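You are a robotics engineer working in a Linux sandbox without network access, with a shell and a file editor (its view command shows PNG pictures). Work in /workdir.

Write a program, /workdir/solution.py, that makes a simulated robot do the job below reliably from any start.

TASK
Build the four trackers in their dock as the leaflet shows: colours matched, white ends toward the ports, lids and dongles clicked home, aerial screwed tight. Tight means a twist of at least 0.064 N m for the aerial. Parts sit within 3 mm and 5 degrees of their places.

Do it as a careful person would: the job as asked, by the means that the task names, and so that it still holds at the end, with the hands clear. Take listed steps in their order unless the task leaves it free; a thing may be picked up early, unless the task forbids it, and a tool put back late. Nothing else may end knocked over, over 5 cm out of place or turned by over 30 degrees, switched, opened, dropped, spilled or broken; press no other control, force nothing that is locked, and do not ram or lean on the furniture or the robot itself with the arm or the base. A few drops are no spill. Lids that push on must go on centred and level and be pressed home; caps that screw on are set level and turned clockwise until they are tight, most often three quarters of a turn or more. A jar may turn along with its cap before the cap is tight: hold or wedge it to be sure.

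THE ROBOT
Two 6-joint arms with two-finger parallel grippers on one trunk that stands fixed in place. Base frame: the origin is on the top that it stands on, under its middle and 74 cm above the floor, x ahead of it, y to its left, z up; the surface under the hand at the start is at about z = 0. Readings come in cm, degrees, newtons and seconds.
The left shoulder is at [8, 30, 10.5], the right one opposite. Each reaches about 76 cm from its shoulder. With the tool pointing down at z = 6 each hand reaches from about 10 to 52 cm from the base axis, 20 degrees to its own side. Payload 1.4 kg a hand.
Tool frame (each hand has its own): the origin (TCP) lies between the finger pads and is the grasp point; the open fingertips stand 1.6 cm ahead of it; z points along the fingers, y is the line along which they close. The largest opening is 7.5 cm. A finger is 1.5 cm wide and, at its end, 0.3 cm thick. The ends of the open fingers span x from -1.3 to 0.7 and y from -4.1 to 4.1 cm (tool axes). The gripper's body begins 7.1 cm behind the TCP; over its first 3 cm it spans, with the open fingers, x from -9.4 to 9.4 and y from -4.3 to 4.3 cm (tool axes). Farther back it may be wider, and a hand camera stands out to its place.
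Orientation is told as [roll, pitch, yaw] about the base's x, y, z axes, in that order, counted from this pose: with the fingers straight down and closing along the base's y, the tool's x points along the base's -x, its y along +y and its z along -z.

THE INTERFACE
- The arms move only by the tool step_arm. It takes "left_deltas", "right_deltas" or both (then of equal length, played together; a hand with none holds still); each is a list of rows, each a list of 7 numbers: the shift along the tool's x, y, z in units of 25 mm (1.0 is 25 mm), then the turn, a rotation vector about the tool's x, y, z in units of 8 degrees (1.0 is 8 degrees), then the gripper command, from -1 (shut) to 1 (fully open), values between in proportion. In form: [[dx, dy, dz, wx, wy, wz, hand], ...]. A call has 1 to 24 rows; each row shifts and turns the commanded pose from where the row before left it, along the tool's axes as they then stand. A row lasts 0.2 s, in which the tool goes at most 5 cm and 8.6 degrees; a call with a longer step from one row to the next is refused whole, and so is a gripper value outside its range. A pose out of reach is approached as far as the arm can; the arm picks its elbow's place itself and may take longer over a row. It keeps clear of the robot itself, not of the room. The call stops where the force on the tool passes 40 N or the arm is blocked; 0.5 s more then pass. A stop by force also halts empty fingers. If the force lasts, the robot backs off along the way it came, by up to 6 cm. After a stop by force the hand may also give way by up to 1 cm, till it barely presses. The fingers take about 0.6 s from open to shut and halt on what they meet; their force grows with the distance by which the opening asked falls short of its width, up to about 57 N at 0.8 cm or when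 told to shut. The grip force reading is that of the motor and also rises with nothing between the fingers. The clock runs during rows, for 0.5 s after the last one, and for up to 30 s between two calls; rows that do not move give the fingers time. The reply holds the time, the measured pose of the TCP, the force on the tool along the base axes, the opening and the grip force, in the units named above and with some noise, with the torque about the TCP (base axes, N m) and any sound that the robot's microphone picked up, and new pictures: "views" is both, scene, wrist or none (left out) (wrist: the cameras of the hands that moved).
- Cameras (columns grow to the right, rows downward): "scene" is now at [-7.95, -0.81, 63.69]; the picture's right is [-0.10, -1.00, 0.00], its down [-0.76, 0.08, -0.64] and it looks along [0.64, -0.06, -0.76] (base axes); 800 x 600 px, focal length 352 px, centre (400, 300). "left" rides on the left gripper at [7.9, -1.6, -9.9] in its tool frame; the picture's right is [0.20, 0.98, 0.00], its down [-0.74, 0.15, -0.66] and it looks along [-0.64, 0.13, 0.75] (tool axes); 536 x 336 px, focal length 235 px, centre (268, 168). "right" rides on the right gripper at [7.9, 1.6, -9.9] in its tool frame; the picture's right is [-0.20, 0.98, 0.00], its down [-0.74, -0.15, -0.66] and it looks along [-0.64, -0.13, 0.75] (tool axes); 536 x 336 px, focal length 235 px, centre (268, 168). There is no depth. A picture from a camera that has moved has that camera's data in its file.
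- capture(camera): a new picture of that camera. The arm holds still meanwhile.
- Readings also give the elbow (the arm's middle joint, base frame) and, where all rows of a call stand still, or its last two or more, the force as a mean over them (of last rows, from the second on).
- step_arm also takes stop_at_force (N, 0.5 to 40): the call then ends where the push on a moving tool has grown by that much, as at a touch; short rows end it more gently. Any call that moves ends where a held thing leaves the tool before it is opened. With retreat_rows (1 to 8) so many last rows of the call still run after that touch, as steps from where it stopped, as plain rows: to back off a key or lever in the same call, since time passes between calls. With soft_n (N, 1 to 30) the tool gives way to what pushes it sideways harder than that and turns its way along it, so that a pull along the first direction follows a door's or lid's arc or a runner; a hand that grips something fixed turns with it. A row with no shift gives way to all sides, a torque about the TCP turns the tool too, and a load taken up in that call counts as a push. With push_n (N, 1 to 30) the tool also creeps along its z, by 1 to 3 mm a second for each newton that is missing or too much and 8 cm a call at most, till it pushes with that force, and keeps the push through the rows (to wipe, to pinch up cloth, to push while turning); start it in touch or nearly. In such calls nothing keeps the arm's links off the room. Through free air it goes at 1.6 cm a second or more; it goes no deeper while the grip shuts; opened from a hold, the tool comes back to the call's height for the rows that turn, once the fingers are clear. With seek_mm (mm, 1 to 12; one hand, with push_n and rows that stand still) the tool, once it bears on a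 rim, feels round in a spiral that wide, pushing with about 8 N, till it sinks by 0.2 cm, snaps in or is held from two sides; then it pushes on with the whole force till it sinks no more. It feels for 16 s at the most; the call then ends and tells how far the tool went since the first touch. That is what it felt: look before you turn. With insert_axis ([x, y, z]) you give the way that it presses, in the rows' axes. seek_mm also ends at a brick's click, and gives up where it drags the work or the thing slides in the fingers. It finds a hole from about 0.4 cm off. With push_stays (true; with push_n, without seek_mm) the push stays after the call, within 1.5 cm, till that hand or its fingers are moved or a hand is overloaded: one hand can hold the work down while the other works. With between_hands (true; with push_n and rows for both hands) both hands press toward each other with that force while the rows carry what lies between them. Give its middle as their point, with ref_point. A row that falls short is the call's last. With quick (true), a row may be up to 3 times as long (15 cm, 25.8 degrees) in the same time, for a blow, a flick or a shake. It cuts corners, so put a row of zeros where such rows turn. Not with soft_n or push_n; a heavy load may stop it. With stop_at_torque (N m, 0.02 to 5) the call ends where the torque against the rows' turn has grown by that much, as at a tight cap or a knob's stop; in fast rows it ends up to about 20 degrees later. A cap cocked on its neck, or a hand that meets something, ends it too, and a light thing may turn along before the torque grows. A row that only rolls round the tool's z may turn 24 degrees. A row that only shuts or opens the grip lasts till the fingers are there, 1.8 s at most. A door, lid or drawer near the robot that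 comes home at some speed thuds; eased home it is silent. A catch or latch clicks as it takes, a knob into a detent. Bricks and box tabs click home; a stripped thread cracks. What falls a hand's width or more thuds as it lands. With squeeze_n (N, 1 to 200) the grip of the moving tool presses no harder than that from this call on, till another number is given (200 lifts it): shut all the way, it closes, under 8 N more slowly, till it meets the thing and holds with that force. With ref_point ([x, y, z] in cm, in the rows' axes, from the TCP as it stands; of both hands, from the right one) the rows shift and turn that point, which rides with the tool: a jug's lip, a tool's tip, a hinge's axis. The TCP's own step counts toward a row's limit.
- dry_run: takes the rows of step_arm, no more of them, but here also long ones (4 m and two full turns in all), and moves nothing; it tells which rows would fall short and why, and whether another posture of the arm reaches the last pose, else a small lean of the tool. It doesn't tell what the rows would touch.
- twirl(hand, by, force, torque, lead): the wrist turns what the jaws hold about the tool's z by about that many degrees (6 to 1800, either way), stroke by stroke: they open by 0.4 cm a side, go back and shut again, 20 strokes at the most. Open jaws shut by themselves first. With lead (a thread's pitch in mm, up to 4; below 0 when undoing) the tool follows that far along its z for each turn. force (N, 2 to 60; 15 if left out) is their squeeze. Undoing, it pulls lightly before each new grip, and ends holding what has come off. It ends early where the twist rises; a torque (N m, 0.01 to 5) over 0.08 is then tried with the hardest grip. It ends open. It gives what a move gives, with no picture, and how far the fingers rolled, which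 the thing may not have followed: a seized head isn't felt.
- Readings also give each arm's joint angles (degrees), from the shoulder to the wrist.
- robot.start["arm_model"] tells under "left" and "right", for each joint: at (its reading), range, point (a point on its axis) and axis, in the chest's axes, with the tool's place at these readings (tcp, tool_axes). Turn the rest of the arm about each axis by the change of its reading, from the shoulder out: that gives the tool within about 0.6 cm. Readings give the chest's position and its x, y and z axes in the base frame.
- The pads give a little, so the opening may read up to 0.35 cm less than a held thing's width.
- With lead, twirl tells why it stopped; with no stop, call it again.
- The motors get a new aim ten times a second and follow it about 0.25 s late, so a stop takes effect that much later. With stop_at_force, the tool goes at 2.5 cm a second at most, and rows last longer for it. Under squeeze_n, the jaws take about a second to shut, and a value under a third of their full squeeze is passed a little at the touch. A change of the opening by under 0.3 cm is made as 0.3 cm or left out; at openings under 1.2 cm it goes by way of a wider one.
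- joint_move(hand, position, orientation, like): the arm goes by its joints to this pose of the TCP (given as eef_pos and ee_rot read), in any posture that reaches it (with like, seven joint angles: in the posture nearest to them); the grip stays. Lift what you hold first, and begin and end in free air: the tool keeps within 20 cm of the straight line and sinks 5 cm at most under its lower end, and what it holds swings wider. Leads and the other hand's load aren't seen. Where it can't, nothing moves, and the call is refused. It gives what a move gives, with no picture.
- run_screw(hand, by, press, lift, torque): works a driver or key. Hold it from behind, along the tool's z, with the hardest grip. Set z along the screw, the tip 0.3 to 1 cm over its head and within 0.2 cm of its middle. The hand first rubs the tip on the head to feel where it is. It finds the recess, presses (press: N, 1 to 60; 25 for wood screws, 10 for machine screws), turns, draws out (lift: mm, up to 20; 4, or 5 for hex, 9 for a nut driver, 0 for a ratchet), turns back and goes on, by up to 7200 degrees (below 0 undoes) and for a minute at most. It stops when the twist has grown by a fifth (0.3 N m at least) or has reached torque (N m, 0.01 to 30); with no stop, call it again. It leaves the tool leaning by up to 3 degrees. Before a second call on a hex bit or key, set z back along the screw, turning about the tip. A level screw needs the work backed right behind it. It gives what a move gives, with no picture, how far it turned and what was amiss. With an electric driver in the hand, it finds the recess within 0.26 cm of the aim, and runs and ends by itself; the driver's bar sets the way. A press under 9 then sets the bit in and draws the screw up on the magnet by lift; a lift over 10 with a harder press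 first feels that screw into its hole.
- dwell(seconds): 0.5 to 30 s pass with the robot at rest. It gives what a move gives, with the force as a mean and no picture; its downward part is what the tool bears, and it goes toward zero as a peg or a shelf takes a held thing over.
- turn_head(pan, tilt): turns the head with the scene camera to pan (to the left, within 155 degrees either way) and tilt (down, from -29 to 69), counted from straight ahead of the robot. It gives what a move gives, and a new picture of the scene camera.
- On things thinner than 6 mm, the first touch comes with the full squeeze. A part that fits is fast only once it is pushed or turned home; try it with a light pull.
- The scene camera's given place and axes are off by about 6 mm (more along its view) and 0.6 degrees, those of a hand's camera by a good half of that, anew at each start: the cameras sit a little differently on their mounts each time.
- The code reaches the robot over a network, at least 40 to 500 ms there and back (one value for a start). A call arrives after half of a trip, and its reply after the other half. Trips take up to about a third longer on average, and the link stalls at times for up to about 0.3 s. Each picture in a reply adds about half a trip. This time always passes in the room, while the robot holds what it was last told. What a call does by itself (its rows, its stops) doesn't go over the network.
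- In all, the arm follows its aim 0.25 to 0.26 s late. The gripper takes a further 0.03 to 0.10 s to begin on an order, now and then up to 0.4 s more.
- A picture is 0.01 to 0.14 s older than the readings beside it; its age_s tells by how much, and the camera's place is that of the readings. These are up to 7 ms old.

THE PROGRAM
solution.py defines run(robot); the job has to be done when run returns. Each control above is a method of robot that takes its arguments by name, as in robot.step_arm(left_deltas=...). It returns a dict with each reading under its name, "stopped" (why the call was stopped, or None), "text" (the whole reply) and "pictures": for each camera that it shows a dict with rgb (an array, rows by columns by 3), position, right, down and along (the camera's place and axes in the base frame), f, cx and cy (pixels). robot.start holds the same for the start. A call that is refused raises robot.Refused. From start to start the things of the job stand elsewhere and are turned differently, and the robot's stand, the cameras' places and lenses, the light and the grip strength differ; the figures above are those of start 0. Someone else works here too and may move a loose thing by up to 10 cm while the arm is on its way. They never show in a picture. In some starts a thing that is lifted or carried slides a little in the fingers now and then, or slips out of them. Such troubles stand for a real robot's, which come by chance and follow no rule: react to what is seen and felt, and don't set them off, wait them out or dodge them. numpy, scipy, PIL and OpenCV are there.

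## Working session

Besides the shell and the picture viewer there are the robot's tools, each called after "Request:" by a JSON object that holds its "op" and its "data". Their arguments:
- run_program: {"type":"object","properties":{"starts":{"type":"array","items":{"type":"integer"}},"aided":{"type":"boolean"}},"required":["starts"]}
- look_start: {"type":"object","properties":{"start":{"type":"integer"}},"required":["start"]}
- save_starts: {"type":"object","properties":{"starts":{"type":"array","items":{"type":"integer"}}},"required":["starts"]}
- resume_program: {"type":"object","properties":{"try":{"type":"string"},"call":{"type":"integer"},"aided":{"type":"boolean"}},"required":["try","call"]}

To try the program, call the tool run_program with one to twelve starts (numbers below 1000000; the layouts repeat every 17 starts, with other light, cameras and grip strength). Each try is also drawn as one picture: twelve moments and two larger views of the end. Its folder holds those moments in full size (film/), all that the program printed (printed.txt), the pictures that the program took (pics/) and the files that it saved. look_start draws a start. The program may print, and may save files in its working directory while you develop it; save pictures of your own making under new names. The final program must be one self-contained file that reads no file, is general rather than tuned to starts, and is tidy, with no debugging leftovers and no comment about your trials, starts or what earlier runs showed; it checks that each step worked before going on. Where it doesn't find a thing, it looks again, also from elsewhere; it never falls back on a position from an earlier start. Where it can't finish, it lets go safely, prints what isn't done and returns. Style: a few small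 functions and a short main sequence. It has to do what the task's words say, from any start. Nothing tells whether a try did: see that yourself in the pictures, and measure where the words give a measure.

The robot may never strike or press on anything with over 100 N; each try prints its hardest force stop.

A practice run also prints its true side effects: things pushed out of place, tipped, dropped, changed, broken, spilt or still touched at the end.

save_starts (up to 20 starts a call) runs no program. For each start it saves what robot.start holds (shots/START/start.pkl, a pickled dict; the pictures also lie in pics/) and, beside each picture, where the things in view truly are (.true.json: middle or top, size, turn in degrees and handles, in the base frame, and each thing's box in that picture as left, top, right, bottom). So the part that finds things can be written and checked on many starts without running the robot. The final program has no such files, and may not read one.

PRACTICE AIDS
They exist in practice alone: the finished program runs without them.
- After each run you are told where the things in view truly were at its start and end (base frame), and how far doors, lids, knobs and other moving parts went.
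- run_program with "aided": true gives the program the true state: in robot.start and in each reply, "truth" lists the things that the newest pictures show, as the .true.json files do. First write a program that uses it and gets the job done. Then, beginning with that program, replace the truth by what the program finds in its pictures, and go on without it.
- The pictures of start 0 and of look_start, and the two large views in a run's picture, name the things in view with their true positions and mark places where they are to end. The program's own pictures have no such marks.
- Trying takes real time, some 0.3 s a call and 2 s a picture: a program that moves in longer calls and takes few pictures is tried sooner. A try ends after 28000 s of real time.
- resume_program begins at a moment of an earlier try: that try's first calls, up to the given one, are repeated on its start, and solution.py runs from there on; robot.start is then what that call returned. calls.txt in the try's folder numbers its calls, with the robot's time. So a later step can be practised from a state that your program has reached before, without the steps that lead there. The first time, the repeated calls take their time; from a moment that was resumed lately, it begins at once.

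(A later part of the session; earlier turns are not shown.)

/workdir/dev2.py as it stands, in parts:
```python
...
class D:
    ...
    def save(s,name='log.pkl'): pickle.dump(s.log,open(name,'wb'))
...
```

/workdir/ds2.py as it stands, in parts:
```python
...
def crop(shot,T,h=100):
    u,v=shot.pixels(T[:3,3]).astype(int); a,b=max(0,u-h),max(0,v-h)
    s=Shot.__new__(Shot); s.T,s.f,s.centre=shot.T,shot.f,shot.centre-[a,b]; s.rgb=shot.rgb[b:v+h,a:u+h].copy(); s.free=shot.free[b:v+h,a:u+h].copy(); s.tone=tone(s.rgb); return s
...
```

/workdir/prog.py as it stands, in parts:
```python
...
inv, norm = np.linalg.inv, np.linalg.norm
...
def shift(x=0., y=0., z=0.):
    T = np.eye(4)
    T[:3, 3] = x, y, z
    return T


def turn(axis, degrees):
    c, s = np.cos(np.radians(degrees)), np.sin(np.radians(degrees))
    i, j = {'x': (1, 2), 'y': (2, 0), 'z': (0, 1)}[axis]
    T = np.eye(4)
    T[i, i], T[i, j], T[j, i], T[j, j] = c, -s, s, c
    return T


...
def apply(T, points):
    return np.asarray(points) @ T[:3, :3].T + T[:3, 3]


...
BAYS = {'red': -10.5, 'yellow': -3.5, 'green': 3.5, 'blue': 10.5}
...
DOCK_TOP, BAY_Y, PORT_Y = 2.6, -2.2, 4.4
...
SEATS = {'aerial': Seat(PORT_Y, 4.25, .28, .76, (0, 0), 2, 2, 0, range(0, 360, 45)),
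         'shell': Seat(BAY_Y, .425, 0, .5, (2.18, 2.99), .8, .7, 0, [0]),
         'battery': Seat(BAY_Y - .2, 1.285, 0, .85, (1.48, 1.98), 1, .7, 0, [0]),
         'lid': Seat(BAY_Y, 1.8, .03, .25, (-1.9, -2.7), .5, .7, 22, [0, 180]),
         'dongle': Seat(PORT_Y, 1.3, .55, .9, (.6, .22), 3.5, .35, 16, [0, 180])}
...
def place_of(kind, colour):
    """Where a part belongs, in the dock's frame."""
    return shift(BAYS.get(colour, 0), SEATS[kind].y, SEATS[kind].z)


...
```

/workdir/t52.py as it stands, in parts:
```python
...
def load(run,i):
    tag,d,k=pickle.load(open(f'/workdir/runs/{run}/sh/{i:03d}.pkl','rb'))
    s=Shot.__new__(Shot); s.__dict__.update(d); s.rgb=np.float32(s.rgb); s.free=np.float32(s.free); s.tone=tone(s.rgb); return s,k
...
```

Request:
{"op": "run_program", "data": {"starts": [408,409,410,411,412,413,414,415,416,417,418,419], "aided": false}}

```text
start 408: the program ran to its end; ended at 1617 s after 484 calls; force stops 0; side effects: none; picture: runs/082_start408/film.png
truly, at the start (base frame, cm): charging dock middle [28.6, -16.1, 1.8], turned -172.0 degrees; red tracker shell middle [44.8, 1.7, 1.0], turned -11.0 degrees; battery middle [20.7, 28.2, 0.8], turned 116.0 degrees; yellow tracker shell middle [36.3, 0.0, 1.0], turned -15.0 degrees; battery middle [32.7, 11.1, 0.8], turned -128.0 degrees; green tracker shell middle [30.3, 28.0, 1.0], turned -135.0 degrees; battery middle [39.0, 25.7, 0.8], turned -97.0 degrees; blue tracker shell middle [39.7, 35.3, 1.0], turned 149.0 degrees; battery middle [16.1, 8.8, 0.8], turned 122.0 degrees; tracker lid middle [25.8, -30.3, 0.7], turned -66.0 degrees; red dongle middle [35.5, -36.2, 0.6], turned 174.0 degrees; yellow dongle middle [43.5, -29.7, 0.6], turned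 -172.0 degrees; tracker lid middle [60.3, -38.8, 0.7], turned 59.0 degrees; green dongle middle [52.0, -36.7, 0.6], turned -174.0 degrees; tracker lid middle [49.0, -54.0, 0.7], turned 9.0 degrees; blue dongle middle [49.4, -45.0, 0.6], turned 43.0 degrees
truly, at the end (base frame, cm): charging dock middle [35.0, -14.0, 1.8], turned -172.0 degrees; red tracker shell middle [45.0, -10.4, 3.0], turned -172.0 degrees; battery middle [45.0, -10.2, 3.8], turned -172.0 degrees; yellow tracker shell middle [38.1, -11.4, 3.0], turned -172.0 degrees; battery middle [38.1, -11.2, 3.8], turned -172.0 degrees; green tracker shell middle [31.2, -12.4, 3.0], turned -172.0 degrees; battery middle [31.1, -12.2, 3.8], turned -172.0 degrees; blue tracker shell middle [24.2, -13.4, 3.0], turned -172.0 degrees; battery middle [24.2, -13.2, 3.8], turned -172.0 degrees; tracker lid middle [24.2, -13.4, 4.3], turned 8.0 degrees; red dongle middle [46.0, -16.9, 3.8], turned -172.0 degrees; tracker lid middle [31.2, -12.4, 4.3], turned -171.0 degrees; yellow dongle middle [39.1, -17.9, 3.8], turned -172.0 degrees; tracker lid middle [45.0, -10.4, 4.3], turned 8.0 degrees; green dongle middle [32.1, -18.9, 3.8], turned -172.0 degrees; tracker lid middle [38.1, -11.4, 4.3], turned -172.0 degrees
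Trying again: the left hand cannot see the dock.
All four trackers are built.

start 409: the program ran to its end; ended at 1701 s after 599 calls; force stops 0; side effects: none; picture: runs/082_start409/film.png
truly, at the start (base frame, cm): charging dock middle [22.2, -8.9, 1.8], turned 170.0 degrees; red tracker shell middle [54.4, 41.6, 1.0], turned -157.0 degrees; battery middle [34.2, 36.0, 0.8], turned -62.0 degrees; yellow tracker shell middle [19.8, 27.1, 1.0], turned -114.0 degrees; battery middle [20.9, 18.6, 0.8], turned -157.0 degrees; green tracker shell middle [12.2, 6.7, 1.0], turned 64.0 degrees; battery middle [26.2, 11.5, 0.8], turned 133.0 degrees; blue tracker shell middle [35.7, 5.6, 1.0], turned -55.0 degrees; battery middle [33.9, 27.1, 0.8], turned -3.0 degrees; tracker lid middle [44.8, -6.9, 0.7], turned 114.0 degrees; red dongle middle [45.7, -22.6, 0.6], turned 63.0 degrees; tracker lid middle [22.7, -29.9, 0.7], turned 110.0 degrees; yellow dongle middle [49.7, -34.8, 0.6], turned -80.0 degrees; tracker lid middle [43.4, -15.4, 0.7], turned -45.0 degrees; green dongle middle [47.4, -29.6, 0.6], turned -100.0 degrees; tracker lid middle [60.2, -29.1, 0.7], turned 122.0 degrees
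truly, at the end (base frame, cm): charging dock middle [22.2, -9.0, 1.8], turned 170.0 degrees; red tracker shell middle [33.0, -8.7, 3.0], turned 170.0 degrees; yellow tracker shell middle [26.0, -7.5, 3.0], turned 170.0 degrees; green tracker shell middle [19.2, -6.2, 3.0], turned 170.0 degrees; blue tracker shell middle [12.3, -5.1, 3.0], turned 170.0 degrees; tracker lid middle [12.3, -5.1, 4.3], turned 170.0 degrees; red dongle middle [31.8, -15.1, 3.8], turned 170.0 degrees; tracker lid middle [26.0, -7.5, 4.3], turned 170.0 degrees; yellow dongle middle [24.9, -13.9, 3.8], turned -10.0 degrees; tracker lid middle [19.2, -6.2, 4.3], turned 170.0 degrees; green dongle middle [18.0, -12.7, 3.8], turned -10.0 degrees; tracker lid middle [33.0, -8.7, 4.3], turned 170.0 degrees; blue dongle middle [11.2, -11.5, 3.8], turned -11.0 degrees; aerial middle [21.5, -13.3, 6.9], turned 81.0 degrees; dongle holder middle [35.0, -41.0, 0.9], turned -76.0 degrees
Trying again: it is not to be seen in the fingers.
Trying again: it has slipped from the fingers.
Trying again: it has slipped from the fingers.
Trying again: it has slipped from the fingers.
All four trackers are built.

start 410: the program ran to its end; ended at 1277 s after 451 calls; force stops 0; side effects: none; picture: runs/082_start410/film.png
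truly, at the start (base frame, cm): charging dock middle [37.2, 30.4, 1.8], turned -93.0 degrees; red tracker shell middle [19.9, 33.7, 1.0], turned 80.0 degrees; battery middle [26.4, 44.8, 0.8], turned -172.0 degrees; yellow tracker shell middle [21.8, 68.1, 1.0], turned 107.0 degrees; battery middle [31.5, 53.3, 0.8], turned 86.0 degrees; green tracker shell middle [38.2, 52.1, 1.0], turned 4.0 degrees; battery middle [22.8, 57.6, 0.8], turned 124.0 degrees; blue tracker shell middle [19.4, 44.7, 1.0], turned 156.0 degrees; battery middle [56.0, 43.9, 0.8], turned -121.0 degrees; tracker lid middle [48.8, -21.8, 0.7], turned 78.0 degrees; red dongle middle [36.1, -6.8, 0.6], turned -50.0 degrees; tracker lid middle [31.8, 0.6, 0.7], turned -76.0 degrees; yellow dongle middle [6.2, 7.0, 0.6], turned 37.0 degrees; tracker lid middle [31.8, 9.3, 0.7], turned -152.0 degrees; green dongle middle [13.3, -3.3, 0.6], turned 101.0 degrees; tracker lid middle [40.0, 2.8, 0.7], turned 91.0 degrees
truly, at the end (base frame, cm): charging dock middle [37.2, 30.4, 1.8], turned -93.0 degrees; red tracker shell middle [35.5, 41.1, 3.0], turned -92.0 degrees; yellow tracker shell middle [35.1, 34.1, 3.0], turned -93.0 degrees; green tracker shell middle [34.8, 27.1, 3.0], turned -92.0 degrees; blue tracker shell middle [34.5, 20.1, 3.0], turned -92.0 degrees; tracker lid middle [35.5, 41.1, 4.3], turned -92.0 degrees; red dongle middle [42.1, 40.8, 3.8], turned -92.0 degrees; tracker lid middle [34.5, 20.1, 4.3], turned -92.0 degrees; yellow dongle middle [41.8, 33.8, 3.8], turned -92.0 degrees; tracker lid middle [34.8, 27.1, 4.3], turned 88.0 degrees; green dongle middle [41.4, 26.7, 3.8], turned 88.0 degrees; tracker lid middle [35.1, 34.1, 4.3], turned 88.0 degrees; blue dongle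 middle [41.1, 19.7, 3.8], turned -92.0 degrees; aerial middle [41.6, 30.2, 6.9], turned -91.0 degrees; dongle holder middle [28.1, -23.6, 0.9], turned -100.0 degrees
All four trackers are built.

start 411: the program ran to its end; ended at 1551 s after 517 calls; force stops 0; side effects: none; picture: runs/082_start411/film.png
truly, at the start (base frame, cm): charging dock middle [23.0, -9.8, 1.8], turned 50.0 degrees; red tracker shell middle [19.8, 22.8, 1.0], turned -179.0 degrees; battery middle [-1.2, 8.6, 0.8], turned -134.0 degrees; battery middle [14.2, 4.3, 0.8], turned 57.0 degrees; green tracker shell middle [8.2, 14.8, 1.0], turned 12.0 degrees; battery middle [20.1, 7.8, 0.8], turned 153.0 degrees; blue tracker shell middle [-6.5, -16.7, 1.0], turned 81.0 degrees; battery middle [25.6, 12.3, 0.8], turned 162.0 degrees; tracker lid middle [57.1, -24.8, 0.7], turned 118.0 degrees; tracker lid middle [27.7, -30.3, 0.7], turned -43.0 degrees; yellow dongle middle [66.6, -32.4, 0.7], turned 144.0 degrees; tracker lid middle [47.9, -16.1, 0.7], turned -117.0 degrees; green dongle middle [38.7, -35.7, 0.6], turned 115.0 degrees; tracker lid middle [39.0, -12.9, 0.7], turned -65.0 degrees; blue dongle middle [47.1, -33.9, 0.6], turned -74.0 degrees; aerial middle [66.7, -36.6, 4.9], turned 70.0 degrees
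truly, at the end (base frame, cm): charging dock middle [23.0, -9.7, 1.8], turned 50.0 degrees; red tracker shell middle [18.0, -19.2, 3.0], turned 50.0 degrees; yellow tracker shell middle [22.4, -13.8, 3.0], turned 50.0 degrees; green tracker shell middle [26.9, -8.4, 3.0], turned 50.0 degrees; blue tracker shell middle [31.4, -3.0, 3.0], turned 50.0 degrees; tracker lid middle [31.4, -3.0, 4.3], turned 50.0 degrees; red dongle middle [12.9, -15.0, 3.8], turned 50.0 degrees; tracker lid middle [18.0, -19.2, 4.3], turned 50.0 degrees; yellow dongle middle [17.4, -9.6, 3.8], turned 50.0 degrees; tracker lid middle [26.9, -8.4, 4.3], turned -130.0 degrees; green dongle middle [21.9, -4.2, 3.8], turned 50.0 degrees; tracker lid middle [22.4, -13.8, 4.3], turned -130.0 degrees; blue dongle middle [26.3, 1.1, 3.8], turned -130.0 degrees; aerial middle [19.7, -6.9, 6.9], turned 95.0 degrees; leaflet middle [52.4, 6.5, 13.3], turned -45.0 degrees
Trying again: it has slipped from the fingers.
All four trackers are built.

start 412: the program ran to its end; ended at 1155 s after 425 calls; force stops 0; side effects: none; picture: runs/082_start412/film.png
truly, at the start (base frame, cm): charging dock middle [31.4, -15.8, 1.8], turned -86.0 degrees; red tracker shell middle [45.7, -11.1, 1.0], turned 82.0 degrees; battery middle [48.7, 25.9, 0.8], turned 35.0 degrees; yellow tracker shell middle [14.9, -3.0, 1.0], turned 108.0 degrees; battery middle [12.0, 17.0, 0.8], turned -39.0 degrees; green tracker shell middle [12.8, -13.1, 1.0], turned 34.0 degrees; battery middle [44.7, -2.4, 0.8], turned -36.0 degrees; blue tracker shell middle [46.1, 6.9, 1.0], turned -33.0 degrees; battery middle [30.0, 13.8, 0.8], turned -119.0 degrees; tracker lid middle [15.9, -22.8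, 0.7], turned 65.0 degrees; red dongle middle [22.9, -52.0, 0.6], turned 24.0 degrees; tracker lid middle [27.2, -41.1, 0.7], turned 38.0 degrees; yellow dongle middle [28.6, -53.7, 0.6], turned 95.0 degrees; tracker lid middle [44.7, -32.7, 0.7], turned 80.0 degrees; green dongle middle [16.4, -30.4, 0.6], turned -165.0 degrees; tracker lid middle [45.2, -43.6, 0.7], turned -177.0 degrees
truly, at the end (base frame, cm): charging dock middle [31.4, -15.8, 1.8], turned -86.0 degrees; red tracker shell middle [28.4, -5.5, 3.0], turned -86.0 degrees; battery middle [28.2, -5.5, 3.8], turned -86.0 degrees; yellow tracker shell middle [29.0, -12.5, 3.0], turned -86.0 degrees; battery middle [28.9, -12.5, 3.8], turned -86.0 degrees; green tracker shell middle [29.5, -19.4, 3.0], turned -86.0 degrees; battery middle [29.7, -26.5, 3.8], turned -85.0 degrees; blue tracker shell middle [30.0, -26.5, 3.0], turned -86.0 degrees; battery middle [29.4, -19.4, 3.8], turned -86.0 degrees; tracker lid middle [30.0, -26.5, 4.3], turned 95.0 degrees; red dongle middle [35.0, -5.1, 3.8], turned 94.0 degrees; tracker lid middle [29.0, -12.5, 4.3], turned 94.0 degrees; yellow dongle middle [35.5, -12.0, 3.8], turned 95.0 degrees; tracker lid middle [29.5, -19.4, 4.3], turned -86.0 degrees; green dongle middle [36.1, -19.0, 3.8], turned -86.0 degrees; tracker lid middle [28.4, -5.5, 4.3], turned 94.0 degrees
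All four trackers are built.

start 413: the program ran to its end; ended at 1899 s after 591 calls; force stops 0; side effects: none; picture: runs/082_start413/film.png
truly, at the start (base frame, cm): charging dock middle [37.5, -19.6, 1.8], turned -77.0 degrees; red tracker shell middle [39.7, 4.2, 1.0], turned 9.0 degrees; battery middle [31.3, 4.4, 0.8], turned 60.0 degrees; yellow tracker shell middle [12.2, -12.8, 1.0], turned -174.0 degrees; battery middle [35.5, 17.9, 0.8], turned 158.0 degrees; green tracker shell middle [39.4, 29.0, 1.0], turned -16.0 degrees; battery middle [50.5, 21.9, 0.8], turned 28.0 degrees; blue tracker shell middle [9.5, 14.7, 1.0], turned -146.0 degrees; battery middle [13.9, -0.9, 0.8], turned -32.0 degrees; tracker lid middle [19.1, -43.4, 0.7], turned 84.0 degrees; red dongle middle [49.5, -64.8, 0.6], turned 75.0 degrees; tracker lid middle [28.2, -44.3, 0.7], turned -89.0 degrees; yellow dongle middle [38.9, -46.0, 0.6], turned -104.0 degrees; tracker lid middle [20.0, -22.7, 0.7], turned -119.0 degrees; green dongle middle [48.7, -51.0, 0.6], turned -106.0 degrees; tracker lid middle [8.9, -48.0, 0.7], turned -119.0 degrees
truly, at the end (base frame, cm): charging dock middle [37.5, -19.6, 1.8], turned -77.0 degrees; red tracker shell middle [33.0, -9.9, 3.0], turned -77.0 degrees; battery middle [34.5, -16.7, 3.8], turned -78.0 degrees; yellow tracker shell middle [34.6, -16.7, 3.0], turned -77.0 degrees; battery middle [37.4, -30.3, 3.8], turned -77.0 degrees; green tracker shell middle [36.1, -23.5, 3.0], turned -77.0 degrees; battery middle [32.9, -9.8, 3.8], turned -77.0 degrees; blue tracker shell middle [37.6, -30.3, 3.0], turned -77.0 degrees; battery middle [35.9, -23.5, 3.8], turned -77.0 degrees; tracker lid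 middle [36.1, -23.5, 4.3], turned 103.0 degrees; red dongle middle [39.4, -8.4, 3.8], turned -77.0 degrees; tracker lid middle [34.6, -16.7, 4.3], turned -77.0 degrees; yellow dongle middle [41.0, -15.2, 3.8], turned -77.0 degrees; tracker lid middle [33.0, -9.9, 4.3], turned -77.0 degrees; green dongle middle [42.6, -22.0, 3.8], turned -77.0 degrees; tracker lid middle [37.6, -30.3, 4.3], turned -77.0 degrees
Trying again: it is never where it was seen.
Trying again: it has slipped from the fingers.
All four trackers are built.

start 414: the program ran to its end; ended at 1476 s after 466 calls; force stops 0; side effects: none; picture: runs/082_start414/film.png
truly, at the start (base frame, cm): charging dock middle [32.5, -21.6, 1.8], turned -92.0 degrees; red tracker shell middle [19.3, -26.5, 1.0], turned 9.0 degrees; battery middle [21.4, -11.5, 0.8], turned 46.0 degrees; yellow tracker shell middle [30.8, 32.0, 1.0], turned -11.0 degrees; battery middle [16.8, 1.8, 0.8], turned -45.0 degrees; green tracker shell middle [48.2, 13.5, 1.0], turned -180.0 degrees; battery middle [31.9, 7.8, 0.8], turned -115.0 degrees; blue tracker shell middle [41.2, 1.6, 1.0], turned -102.0 degrees; battery middle [36.3, 15.8, 0.8], turned -67.0 degrees; tracker lid middle [33.9, -49.5, 0.7], turned 10.0 degrees; red dongle middle [31.4, -40.4, 0.6], turned 136.0 degrees; tracker lid middle [17.8, -42.9, 0.7], turned 82.0 degrees; yellow dongle middle [47.2, -24.5, 0.6], turned 76.0 degrees; tracker lid middle [46.3, -13.9, 0.7], turned -38.0 degrees; green dongle middle [50.8, -48.8, 0.6], turned 97.0 degrees; tracker lid middle [43.1, -41.6, 0.7], turned -39.0 degrees
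truly, at the end (base frame, cm): charging dock middle [32.5, -21.6, 1.8], turned -92.0 degrees; red tracker shell middle [30.5, -11.1, 3.0], turned -92.0 degrees; battery middle [29.9, -25.1, 3.8], turned -92.0 degrees; yellow tracker shell middle [30.3, -18.1, 3.0], turned -92.0 degrees; green tracker shell middle [30.1, -25.1, 3.0], turned -92.0 degrees; battery middle [30.1, -18.1, 3.8], turned -92.0 degrees; blue tracker shell middle [30.0, -32.0, 3.0], turned -92.0 degrees; battery middle [30.3, -11.1, 3.8], turned -92.0 degrees; tracker lid middle [30.1, -25.1, 4.3], turned -92.0 degrees; red dongle middle [37.2, -11.2, 3.8], turned 89.0 degrees; tracker lid middle [30.0, -32.0, 4.3], turned 88.0 degrees; yellow dongle middle [37.0, -18.2, 3.8], turned -92.0 degrees; tracker lid middle [30.5, -11.1, 4.3], turned 88.0 degrees; green dongle middle [36.8, -25.2, 3.8], turned -92.0 degrees; tracker lid middle [30.3, -18.1, 4.3], turned 88.0 degrees; blue dongle middle [36.6, -32.2, 3.8], turned 89.0 degrees
Trying again: it is not under the hand.
All four trackers are built.

start 415: the program ran to its end; ended at 1364 s after 487 calls; force stops 0; side effects: none; picture: runs/082_start415/film.png
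truly, at the start (base frame, cm): charging dock middle [31.2, -10.2, 1.8], turned 137.0 degrees; red tracker shell middle [-4.4, 11.1, 1.0], turned -16.0 degrees; battery middle [12.4, 4.6, 0.8], turned -175.0 degrees; yellow tracker shell middle [32.6, -30.1, 1.0], turned 62.0 degrees; battery middle [6.3, 11.8, 0.8], turned -157.0 degrees; green tracker shell middle [19.9, 18.1, 1.0], turned -126.0 degrees; battery middle [-1.5, -9.1, 0.8], turned -32.0 degrees; blue tracker shell middle [13.5, -19.3, 1.0], turned -139.0 degrees; battery middle [45.2, -5.5, 0.8], turned -73.0 degrees; tracker lid middle [48.6, -34.4, 0.7], turned -48.0 degrees; red dongle middle [47.2, -20.7, 0.6], turned -134.0 degrees; tracker lid middle [38.2, -46.1, 0.7], turned -114.0 degrees; yellow dongle middle [65.1, -25.3, 0.6], turned 102.0 degrees; tracker lid middle [31.5, 7.3, 0.7], turned -132.0 degrees; green dongle middle [28.9, -37.8, 0.6], turned -162.0 degrees; tracker lid middle [54.8, -17.8, 0.7], turned 43.0 degrees
truly, at the end (base frame, cm): charging dock middle [26.3, -6.9, 1.8], turned 137.0 degrees; red tracker shell middle [35.5, -12.5, 3.0], turned 137.0 degrees; yellow tracker shell middle [30.4, -7.6, 3.0], turned 137.0 degrees; battery middle [35.5, -12.3, 3.8], turned 137.0 degrees; green tracker shell middle [25.2, -2.8, 3.0], turned 137.0 degrees; battery middle [20.2, 2.0, 3.8], turned 137.0 degrees; blue tracker shell middle [20.1, 1.8, 3.0], turned 137.0 degrees; tracker lid middle [30.4, -7.6, 4.3], turned 137.0 degrees; red dongle middle [31.0, -17.2, 3.8], turned -43.0 degrees; tracker lid middle [20.1, 1.8, 4.3], turned -43.0 degrees; yellow dongle middle [25.9, -12.5, 3.8], turned -43.0 degrees; tracker lid middle [25.2, -2.8, 4.3], turned -43.0 degrees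; green dongle middle [20.7, -7.8, 3.8], turned 136.0 degrees; tracker lid middle [35.5, -12.5, 4.3], turned -43.0 degrees; blue dongle middle [15.6, -3.0, 3.8], turned -43.0 degrees; aerial middle [23.3, -10.1, 6.9], turned -177.0 degrees
Trying again: the left hand cannot see the dock.
All four trackers are built.

start 416: the program ran to its end; ended at 1346 s after 488 calls; force stops 0; side effects: none; picture: runs/082_start416/film.png
truly, at the start (base frame, cm): charging dock middle [31.3, -23.3, 1.8], turned -91.0 degrees; red tracker shell middle [32.7, 1.2, 1.0], turned 90.0 degrees; battery middle [40.1, 17.0, 0.8], turned -153.0 degrees; yellow tracker shell middle [59.0, 14.0, 1.0], turned 158.0 degrees; battery middle [15.4, -24.3, 0.8], turned 138.0 degrees; green tracker shell middle [45.0, -26.9, 1.0], turned -72.0 degrees; battery middle [16.3, -4.8, 0.8], turned 56.0 degrees; blue tracker shell middle [32.7, 18.5, 1.0], turned -113.0 degrees; battery middle [43.6, -4.1, 0.8], turned 164.0 degrees; tracker lid middle [17.7, -32.7, 0.7], turned 106.0 degrees; red dongle middle [54.9, -53.9, 0.6], turned 12.0 degrees; yellow dongle middle [13.8, -43.9, 0.6], turned -46.0 degrees; tracker lid middle [42.8, -35.8, 0.7], turned -177.0 degrees; green dongle middle [32.0, -57.7, 0.9], turned -43.0 degrees; tracker lid middle [20.9, -60.4, 0.7], turned 79.0 degrees; blue dongle middle [48.4, -52.5, 0.6], turned 60.0 degrees
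truly, at the end (base frame, cm): charging dock middle [31.4, -23.3, 1.8], turned -91.0 degrees; red tracker shell middle [29.3, -12.8, 3.0], turned -91.0 degrees; battery middle [29.0, -19.8, 3.8], turned -91.0 degrees; yellow tracker shell middle [29.3, -19.8, 3.0], turned -91.0 degrees; battery middle [29.1, -12.8, 3.8], turned -91.0 degrees; green tracker shell middle [29.1, -26.8, 3.0], turned -91.0 degrees; blue tracker shell middle [28.9, -33.7, 3.0], turned -91.0 degrees; battery middle [28.8, -26.8, 3.8], turned -90.0 degrees; tracker lid middle [29.3, -12.8, 4.3], turned -91.0 degrees; red dongle middle [35.9, -12.9, 3.8], turned -91.0 degrees; tracker lid middle [29.3, -19.8, 4.3], turned -91.0 degrees; yellow dongle middle [35.8, -19.9, 3.8], turned 89.0 degrees; tracker lid middle [29.1, -26.8, 4.3], turned 89.0 degrees; green dongle middle [35.7, -27.0, 3.8], turned -91.0 degrees; tracker lid middle [28.9, -33.7, 4.3], turned 89.0 degrees; blue dongle middle [35.6, -33.9, 3.8], turned 89.0 degrees
Trying again: the right arm stopped: out of reach.
All four trackers are built.

start 417: the program ran to its end; ended at 1302 s after 434 calls; force stops 0; side effects: none; picture: runs/082_start417/film.png
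truly, at the start (base frame, cm): charging dock middle [25.3, -9.5, 1.8], turned -4.0 degrees; red tracker shell middle [43.9, 6.9, 1.0], turned 67.0 degrees; battery middle [26.4, 26.3, 0.8], turned -138.0 degrees; yellow tracker shell middle [17.4, 10.5, 1.0], turned -75.0 degrees; battery middle [38.3, 30.0, 0.8], turned -130.0 degrees; green tracker shell middle [57.9, 16.3, 1.0], turned -117.0 degrees; battery middle [42.6, 19.1, 0.8], turned 120.0 degrees; blue tracker shell middle [53.9, 26.3, 1.0], turned 164.0 degrees; battery middle [21.3, 35.5, 0.8], turned -94.0 degrees; tracker lid middle [45.8, -52.0, 0.7], turned -125.0 degrees; red dongle middle [46.5, -28.9, 0.6], turned 98.0 degrees; tracker lid middle [38.5, -29.4, 0.7], turned -22.0 degrees; yellow dongle middle [44.1, -40.5, 0.6], turned 30.0 degrees; tracker lid middle [46.0, -7.6, 0.7], turned -110.0 degrees; green dongle middle [26.4, -21.6, 0.6], turned -161.0 degrees; tracker lid middle [29.9, -29.1, 0.7], turned -84.0 degrees
truly, at the end (base frame, cm): charging dock middle [25.3, -9.5, 1.8], turned -4.0 degrees; red tracker shell middle [14.6, -11.0, 3.0], turned -4.0 degrees; yellow tracker shell middle [21.6, -11.4, 3.0], turned -4.0 degrees; battery middle [35.6, -12.6, 3.8], turned -3.0 degrees; green tracker shell middle [28.7, -11.9, 3.0], turned -4.0 degrees; blue tracker shell middle [35.6, -12.4, 3.0], turned -3.0 degrees; battery middle [28.7, -12.0, 3.8], turned -4.0 degrees; tracker lid middle [35.6, -12.4, 4.3], turned -4.0 degrees; red dongle middle [15.1, -4.4, 3.8], turned 176.0 degrees; tracker lid middle [14.6, -11.0, 4.3], turned -4.0 degrees; yellow dongle middle [22.1, -4.9, 3.8], turned 176.0 degrees; tracker lid middle [28.7, -11.9, 4.3], turned 176.0 degrees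; green dongle middle [29.1, -5.3, 3.8], turned -4.0 degrees; tracker lid middle [21.6, -11.4, 4.3], turned 176.0 degrees; blue dongle middle [36.0, -5.8, 3.8], turned -4.0 degrees; aerial middle [25.6, -5.1, 6.9], turned 88.0 degrees
All four trackers are built.

start 418: the program ran to its end; ended at 1253 s after 444 calls; force stops 0; side effects: none; picture: runs/082_start418/film.png
truly, at the start (base frame, cm): charging dock middle [35.5, -23.3, 1.8], turned -91.0 degrees; red tracker shell middle [12.9, -14.5, 1.0], turned 151.0 degrees; battery middle [33.6, 0.0, 0.8], turned 85.0 degrees; yellow tracker shell middle [23.0, -9.1, 1.0], turned 167.0 degrees; battery middle [50.4, 17.6, 0.8], turned -162.0 degrees; green tracker shell middle [40.4, 26.4, 1.0], turned -110.0 degrees; battery middle [21.0, 5.8, 0.8], turned -66.0 degrees; blue tracker shell middle [37.3, 8.8, 1.0], turned -107.0 degrees; battery middle [23.9, 14.9, 0.8], turned -148.0 degrees; tracker lid middle [47.1, -19.0, 0.7], turned 84.0 degrees; red dongle middle [39.4, -72.0, 0.6], turned -166.0 degrees; tracker lid middle [20.8, -36.0, 0.7], turned 0.0 degrees; yellow dongle middle [52.7, -56.9, 0.6], turned -28.0 degrees; tracker lid middle [20.7, -61.7, 0.7], turned -113.0 degrees; green dongle middle [28.1, -50.9, 0.6], turned -30.0 degrees; tracker lid middle [43.8, -47.8, 0.7], turned 129.0 degrees
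truly, at the end (base frame, cm): charging dock middle [35.5, -23.3, 1.8], turned -91.0 degrees; red tracker shell middle [33.5, -12.8, 3.0], turned -91.0 degrees; yellow tracker shell middle [33.4, -19.8, 3.0], turned -91.0 degrees; battery middle [33.2, -12.8, 3.8], turned -92.0 degrees; green tracker shell middle [33.2, -26.8, 3.0], turned -91.0 degrees; battery middle [33.1, -26.8, 3.8], turned -91.0 degrees; blue tracker shell middle [33.0, -33.8, 3.0], turned -91.0 degrees; battery middle [33.2, -19.8, 3.8], turned -91.0 degrees; tracker lid middle [33.4, -19.8, 4.3], turned 88.0 degrees; red dongle middle [40.1, -12.9, 3.8], turned -91.0 degrees; tracker lid middle [33.0, -33.8, 4.3], turned -91.0 degrees; yellow dongle middle [39.9, -19.8, 3.8], turned -91.0 degrees; tracker lid middle [33.2, -26.8, 4.3], turned -91.0 degrees; green dongle middle [39.8, -26.9, 3.8], turned 89.0 degrees; tracker lid middle [33.5, -12.8, 4.3], turned 88.0 degrees; blue dongle middle [39.6, -33.9, 3.8], turned 88.0 degrees
All four trackers are built.

start 419: the program ran to its end; ended at 1405 s after 486 calls; force stops 0; side effects: none; picture: runs/082_start419/film.png
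truly, at the start (base frame, cm): charging dock middle [27.5, 25.0, 1.8], turned -5.0 degrees; red tracker shell middle [27.4, 4.9, 1.0], turned 19.0 degrees; yellow tracker shell middle [17.9, 54.0, 1.0], turned -128.0 degrees; battery middle [36.5, 40.6, 0.8], turned -55.0 degrees; green tracker shell middle [49.5, 54.4, 1.0], turned -63.0 degrees; battery middle [17.6, 69.0, 0.8], turned 61.0 degrees; blue tracker shell middle [27.8, 44.5, 1.0], turned 168.0 degrees; battery middle [32.1, 64.3, 0.8], turned 50.0 degrees; tracker lid middle [40.2, -9.2, 0.7], turned -72.0 degrees; red dongle middle [13.4, -13.7, 0.6], turned 138.0 degrees; tracker lid middle [51.0, -30.4, 0.7], turned -4.0 degrees; yellow dongle middle [16.2, 6.6, 0.6], turned -14.0 degrees; tracker lid middle [44.4, 7.0, 0.7], turned 140.0 degrees; green dongle middle [18.1, -4.3, 0.6], turned -26.0 degrees; tracker lid middle [61.2, -16.3, 0.7], turned -102.0 degrees; blue dongle middle [11.2, 2.6, 0.6], turned -171.0 degrees
truly, at the end (base frame, cm): charging dock middle [27.5, 25.0, 1.8], turned -5.0 degrees; red tracker shell middle [16.9, 23.8, 3.0], turned -5.0 degrees; yellow tracker shell middle [23.8, 23.2, 3.0], turned -5.0 degrees; green tracker shell middle [30.9, 22.5, 3.0], turned -5.0 degrees; blue tracker shell middle [37.8, 21.9, 3.0], turned -5.0 degrees; tracker lid middle [23.8, 23.2, 4.3], turned -5.0 degrees; red dongle middle [17.4, 30.3, 3.8], turned -5.0 degrees; tracker lid middle [37.8, 21.9, 4.3], turned -5.0 degrees; yellow dongle middle [24.4, 29.7, 3.8], turned 175.0 degrees; tracker lid middle [16.9, 23.8, 4.3], turned -5.0 degrees; green dongle middle [31.4, 29.1, 3.8], turned -5.0 degrees; tracker lid middle [30.9, 22.5, 4.3], turned -5.0 degrees; blue dongle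 middle [38.3, 28.4, 3.8], turned -5.0 degrees; aerial middle [27.9, 29.4, 6.9], turned -2.0 degrees; dongle holder middle [35.2, -18.9, 0.9], turned -92.0 degrees; spirit level middle [20.5, -50.5, 0.9], turned 7.0 degrees
Trying again: it is not under the hand.
All four trackers are built.
```

```bash
cd /workdir; ls runs/082_start408 runs/082_start408/film; ls runs/082_start408/pics | tail -6; tail -3 runs/082_start408/calls.txt | cut -c1-300; grep -n "twirl" runs/082_start408/calls.txt | cut -c1-250; cat t21.py; sed -n '/^def place_of/,/^$/p' prog.py; grep -n "^BAYS\|BAY_Y.*=" prog.py
```

```text
runs/082_start408:
calls.txt
film
film.png
pics
printed.txt
solution.py

runs/082_start408/film:
00_0s.png
01_49s.png
02_131s.png
03_223s.png
04_298s.png
05_703s.png
06_867s.png
07_1186s.png
08_1462s.png
09_1508s.png
10_1615s.png
11_1617s.png
530_scene.json
530_scene.png
531_scene.json
531_scene.png
532_scene.json
532_scene.png
482 1612.0 s turn_head
483 1614.8 s turn_head
484 1617.0 s turn_head
72:72 362.8 s twirl
80:80 418.6 s twirl
88:88 448.2 s twirl
95:95 474.5 s twirl
import pickle,glob,sys
for d in sorted(sum([glob.glob('runs/%s*'%a) for a in sys.argv[1:]],[])):
    zs=[]
    for f in sorted(glob.glob(d+'/sh/*.pkl')):
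        try: tag,_,k=pickle.load(open(f,'rb'))
        except Exception as e: continue
        for t in k.get('truth') or []:
            if 'aerial' in t['name'] and 'holder' not in t['name']:
                v=(round(t['centre'][2],2),t['tilt'])
                if not zs or zs[-1]!=v: zs.append(v)
    print(d,zs[-4:])
def place_of(kind, colour):
    """Where a part belongs, in the dock's frame."""
    return shift(BAYS.get(colour, 0), SEATS[kind].y, SEATS[kind].z)

255:BAYS = {'red': -10.5, 'yellow': -3.5, 'green': 3.5, 'blue': 10.5}
257:DOCK_TOP, BAY_Y, PORT_Y = 2.6, -2.2, 4.4
```

```bash
cd /workdir && cat > chk.py <<'E'
"""checks listed true end states: kind+colour x y z yaw"""
import sys
from prog import *
K={'s':'shell','b':'battery','l':'lid','d':'dongle','a':'aerial'}; CO={c[0]:c for c in BAYS}
for line in open(sys.argv[1]):
    s,rest=line.split(':'); items=[x.split() for x in rest.split(';')]
    x,y,yaw=map(float,items[0]); D=shift(x,y,DOCK_TOP)@turn('z',yaw); worst=[0,0]; n={}
    for tag,*v in items[1:]:
        x,y,z,a=map(float,v); kind=K[tag[0]]; p=apply(inv(D),[x,y,z])
        cols=[CO[tag[1]]] if len(tag)>1 else [None] if kind=='aerial' else list(BAYS)
        d=min(norm(p-place_of(kind,c)[:3,3]) for c in cols)
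        ang=0 if kind=='aerial' else min(abs((a-yaw-t+180)%360-180) for t in SEATS[kind].turns)
        worst=[max(worst[0],d),max(worst[1],ang)]; n[kind]=n.get(kind,0)+1
    print(s,'worst %.1f mm %.0f deg'%(10*worst[0],worst[1]),n)
E
cat > end082.txt <<'E'
408:35 -14 -172;sr 45 -10.4 3 -172;b 45 -10.2 3.8 -172;sy 38.1 -11.4 3 -172;b 38.1 -11.2 3.8 -172;sg 31.2 -12.4 3 -172;b 31.1 -12.2 3.8 -172;sb 24.2 -13.4 3 -172;b 24.2 -13.2 3.8 -172;l 24.2 -13.4 4.3 8;dr 46 -16.9 3.8 -172;l 31.2 -12.4 4.3 -171;dy 39.1 -17.9 3.8 -172;l 45 -10.4 4.3 8;dg 32.1 -18.9 3.8 -172;l 38.1 -11.4 4.3 -172
409:22.2 -9 170;sr 33 -8.7 3 170;sy 26 -7.5 3 170;sg 19.2 -6.2 3 170;sb 12.3 -5.1 3 170;l 12.3 -5.1 4.3 170;dr 31.8 -15.1 3.8 170;l 26 -7.5 4.3 170;dy 24.9 -13.9 3.8 -10;l 19.2 -6.2 4.3 170;dg 18 -12.7 3.8 -10;l 33 -8.7 4.3 170;db 11.2 -11.5 3.8 -11;a 21.5 -13.3 6.9 81
410:37.2 30.4 -93;sr 35.5 41.1 3 -92;sy 35.1 34.1 3 -93;sg 34.8 27.1 3 -92;sb 34.5 20.1 3 -92;l 35.5 41.1 4.3 -92;dr 42.1 40.8 3.8 -92;l 34.5 20.1 4.3 -92;dy 41.8 33.8 3.8 -92;l 34.8 27.1 4.3 88;dg 41.4 26.7 3.8 88;l 35.1 34.1 4.3 88;db 41.1 19.7 3.8 -92;a 41.6 30.2 6.9 -91
411:23 -9.7 50;sr 18 -19.2 3 50;sy 22.4 -13.8 3 50;sg 26.9 -8.4 3 50;sb 31.4 -3 3 50;l 31.4 -3 4.3 50;dr 12.9 -15 3.8 50;l 18 -19.2 4.3 50;dy 17.4 -9.6 3.8 50;l 26.9 -8.4 4.3 -130;dg 21.9 -4.2 3.8 50;l 22.4 -13.8 4.3 -130;db 26.3 1.1 3.8 -130;a 19.7 -6.9 6.9 95
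412:31.4 -15.8 -86;sr 28.4 -5.5 3 -86;b 28.2 -5.5 3.8 -86;sy 29 -12.5 3 -86;b 28.9 -12.5 3.8 -86;sg 29.5 -19.4 3 -86;b 29.7 -26.5 3.8 -85;sb 30 -26.5 3 -86;b 29.4 -19.4 3.8 -86;l 30 -26.5 4.3 95;dr 35 -5.1 3.8 94;l 29 -12.5 4.3 94;dy 35.5 -12 3.8 95;l 29.5 -19.4 4.3 -86;dg 36.1 -19 3.8 -86;l 28.4 -5.5 4.3 94
413:37.5 -19.6 -77;sr 33 -9.9 3 -77;b 34.5 -16.7 3.8 -78;sy 34.6 -16.7 3 -77;b 37.4 -30.3 3.8 -77;sg 36.1 -23.5 3 -77;b 32.9 -9.8 3.8 -77;sb 37.6 -30.3 3 -77;b 35.9 -23.5 3.8 -77;l 36.1 -23.5 4.3 103;dr 39.4 -8.4 3.8 -77;l 34.6 -16.7 4.3 -77;dy 41 -15.2 3.8 -77;l 33 -9.9 4.3 -77;dg 42.6 -22 3.8 -77;l 37.6 -30.3 4.3 -77
414:32.5 -21.6 -92;sr 30.5 -11.1 3 -92;b 29.9 -25.1 3.8 -92;sy 30.3 -18.1 3 -92;sg 30.1 -25.1 3 -92;b 30.1 -18.1 3.8 -92;sb 30 -32 3 -92;b 30.3 -11.1 3.8 -92;l 30.1 -25.1 4.3 -92;dr 37.2 -11.2 3.8 89;l 30 -32 4.3 88;dy 37 -18.2 3.8 -92;l 30.5 -11.1 4.3 88;dg 36.8 -25.2 3.8 -92;l 30.3 -18.1 4.3 88;db 36.6 -32.2 3.8 89
415:26.3 -6.9 137;sr 35.5 -12.5 3 137;sy 30.4 -7.6 3 137;b 35.5 -12.3 3.8 137;sg 25.2 -2.8 3 137;b 20.2 2 3.8 137;sb 20.1 1.8 3 137;l 30.4 -7.6 4.3 137;dr 31 -17.2 3.8 -43;l 20.1 1.8 4.3 -43;dy 25.9 -12.5 3.8 -43;l 25.2 -2.8 4.3 -43;dg 20.7 -7.8 3.8 136;l 35.5 -12.5 4.3 -43;db 15.6 -3 3.8 -43;a 23.3 -10.1 6.9 -177
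416:31.4 -23.3 -91;sr 29.3 -12.8 3 -91;b 29 -19.8 3.8 -91;sy 29.3 -19.8 3 -91;b 29.1 -12.8 3.8 -91;sg 29.1 -26.8 3 -91;sb 28.9 -33.7 3 -91;b 28.8 -26.8 3.8 -90;l 29.3 -12.8 4.3 -91;dr 35.9 -12.9 3.8 -91;l 29.3 -19.8 4.3 -91;dy 35.8 -19.9 3.8 89;l 29.1 -26.8 4.3 89;dg 35.7 -27 3.8 -91;l 28.9 -33.7 4.3 89;db 35.6 -33.9 3.8 89
417:25.3 -9.5 -4;sr 14.6 -11 3 -4;sy 21.6 -11.4 3 -4;b 35.6 -12.6 3.8 -3;sg 28.7 -11.9 3 -4;sb 35.6 -12.4 3 -3;b 28.7 -12 3.8 -4;l 35.6 -12.4 4.3 -4;dr 15.1 -4.4 3.8 176;l 14.6 -11 4.3 -4;dy 22.1 -4.9 3.8 176;l 28.7 -11.9 4.3 176;dg 29.1 -5.3 3.8 -4;l 21.6 -11.4 4.3 176;db 36 -5.8 3.8 -4;a 25.6 -5.1 6.9 88
418:35.5 -23.3 -91;sr 33.5 -12.8 3 -91;sy 33.4 -19.8 3 -91;b 33.2 -12.8 3.8 -92;sg 33.2 -26.8 3 -91;b 33.1 -26.8 3.8 -91;sb 33 -33.8 3 -91;b 33.2 -19.8 3.8 -91;l 33.4 -19.8 4.3 88;dr 40.1 -12.9 3.8 -91;l 33 -33.8 4.3 -91;dy 39.9 -19.8 3.8 -91;l 33.2 -26.8 4.3 -91;dg 39.8 -26.9 3.8 89;l 33.5 -12.8 4.3 88;db 39.6 -33.9 3.8 88
419:27.5 25 -5;sr 16.9 23.8 3 -5;sy 23.8 23.2 3 -5;sg 30.9 22.5 3 -5;sb 37.8 21.9 3 -5;l 23.8 23.2 4.3 -5;dr 17.4 30.3 3.8 -5;l 37.8 21.9 4.3 -5;dy 24.4 29.7 3.8 175;l 16.9 23.8 4.3 -5;dg 31.4 29.1 3.8 -5;l 30.9 22.5 4.3 -5;db 38.3 28.4 3.8 -5;a 27.9 29.4 6.9 -2
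E
python3 chk.py end082.txt
cat > endpics.py <<'E'
import sys,glob,json,numpy as np
from PIL import Image,ImageDraw
run=sys.argv[1]; docks={l.split(':')[0]:list(map(float,l.split(':')[1].split(';')[0].split())) for l in open(f'end{run}.txt')}
tiles=[]
for s,(x,y,_) in docks.items():
    f=sorted(glob.glob(f'runs/{run}_start{s}/pics/*_scene.png'),key=lambda f:int(f.split('/')[-1].split('_')[0]))[-1]
    j=json.load(open(f[:-3]+'json')); g=lambda *k:np.array(next(j[a] for a in k if a in j))
    p=np.array([x,y,4.5])-g('position'); z=p@g('along'); u=g('cx')+g('f')*(p@g('right'))/z; v=g('cy')+g('f')*(p@g('down'))/z
    t=Image.open(f).crop((int(u-85),int(v-65),int(u+85),int(v+65))).resize((425,325),Image.LANCZOS); ImageDraw.Draw(t).text((4,4),s,fill=(255,0,255)); tiles.append(t)
W=Image.new('RGB',(425*4,325*((len(tiles)+3)//4)))
for i,t in enumerate(tiles): W.paste(t,(425*(i%4),325*(i//4)))
W.save(f'v/end{run}.png')
E
cat runs/082_start408/pics/532_scene.json | head -c 500; python3 endpics.py 082
```

```text
408 worst 1.8 mm 1 deg {'shell': 4, 'battery': 4, 'lid': 4, 'dongle': 3}
409 worst 1.5 mm 1 deg {'shell': 4, 'lid': 4, 'dongle': 4, 'aerial': 1}
410 worst 1.8 mm 1 deg {'shell': 4, 'lid': 4, 'dongle': 4, 'aerial': 1}
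411 worst 1.5 mm 0 deg {'shell': 4, 'lid': 4, 'dongle': 4, 'aerial': 1}
412 worst 1.8 mm 1 deg {'shell': 4, 'battery': 4, 'lid': 4, 'dongle': 3}
413 worst 1.7 mm 1 deg {'shell': 4, 'battery': 4, 'lid': 4, 'dongle': 3}
414 worst 2.1 mm 1 deg {'shell': 4, 'battery': 3, 'lid': 4, 'dongle': 4}
415 worst 1.5 mm 1 deg {'shell': 4, 'battery': 2, 'lid': 4, 'dongle': 4, 'aerial': 1}
416 worst 1.7 mm 1 deg {'shell': 4, 'battery': 3, 'lid': 4, 'dongle': 4}
417 worst 1.8 mm 1 deg {'shell': 4, 'battery': 2, 'lid': 4, 'dongle': 4, 'aerial': 1}
418 worst 1.6 mm 1 deg {'shell': 4, 'battery': 3, 'lid': 4, 'dongle': 4}
419 worst 1.5 mm 0 deg {'shell': 4, 'lid': 4, 'dongle': 4, 'aerial': 1}
{"position": [-8.12, 0.0, 63.4], "right": [-0.0002, -1.0, 0.0], "down": [-0.7871, 0.0002, -0.6168], "along": [0.6168, -0.0001, -0.7871], "f": 360.6, "cx": 400.0, "cy": 300.0, "age_s": 0.049}
```

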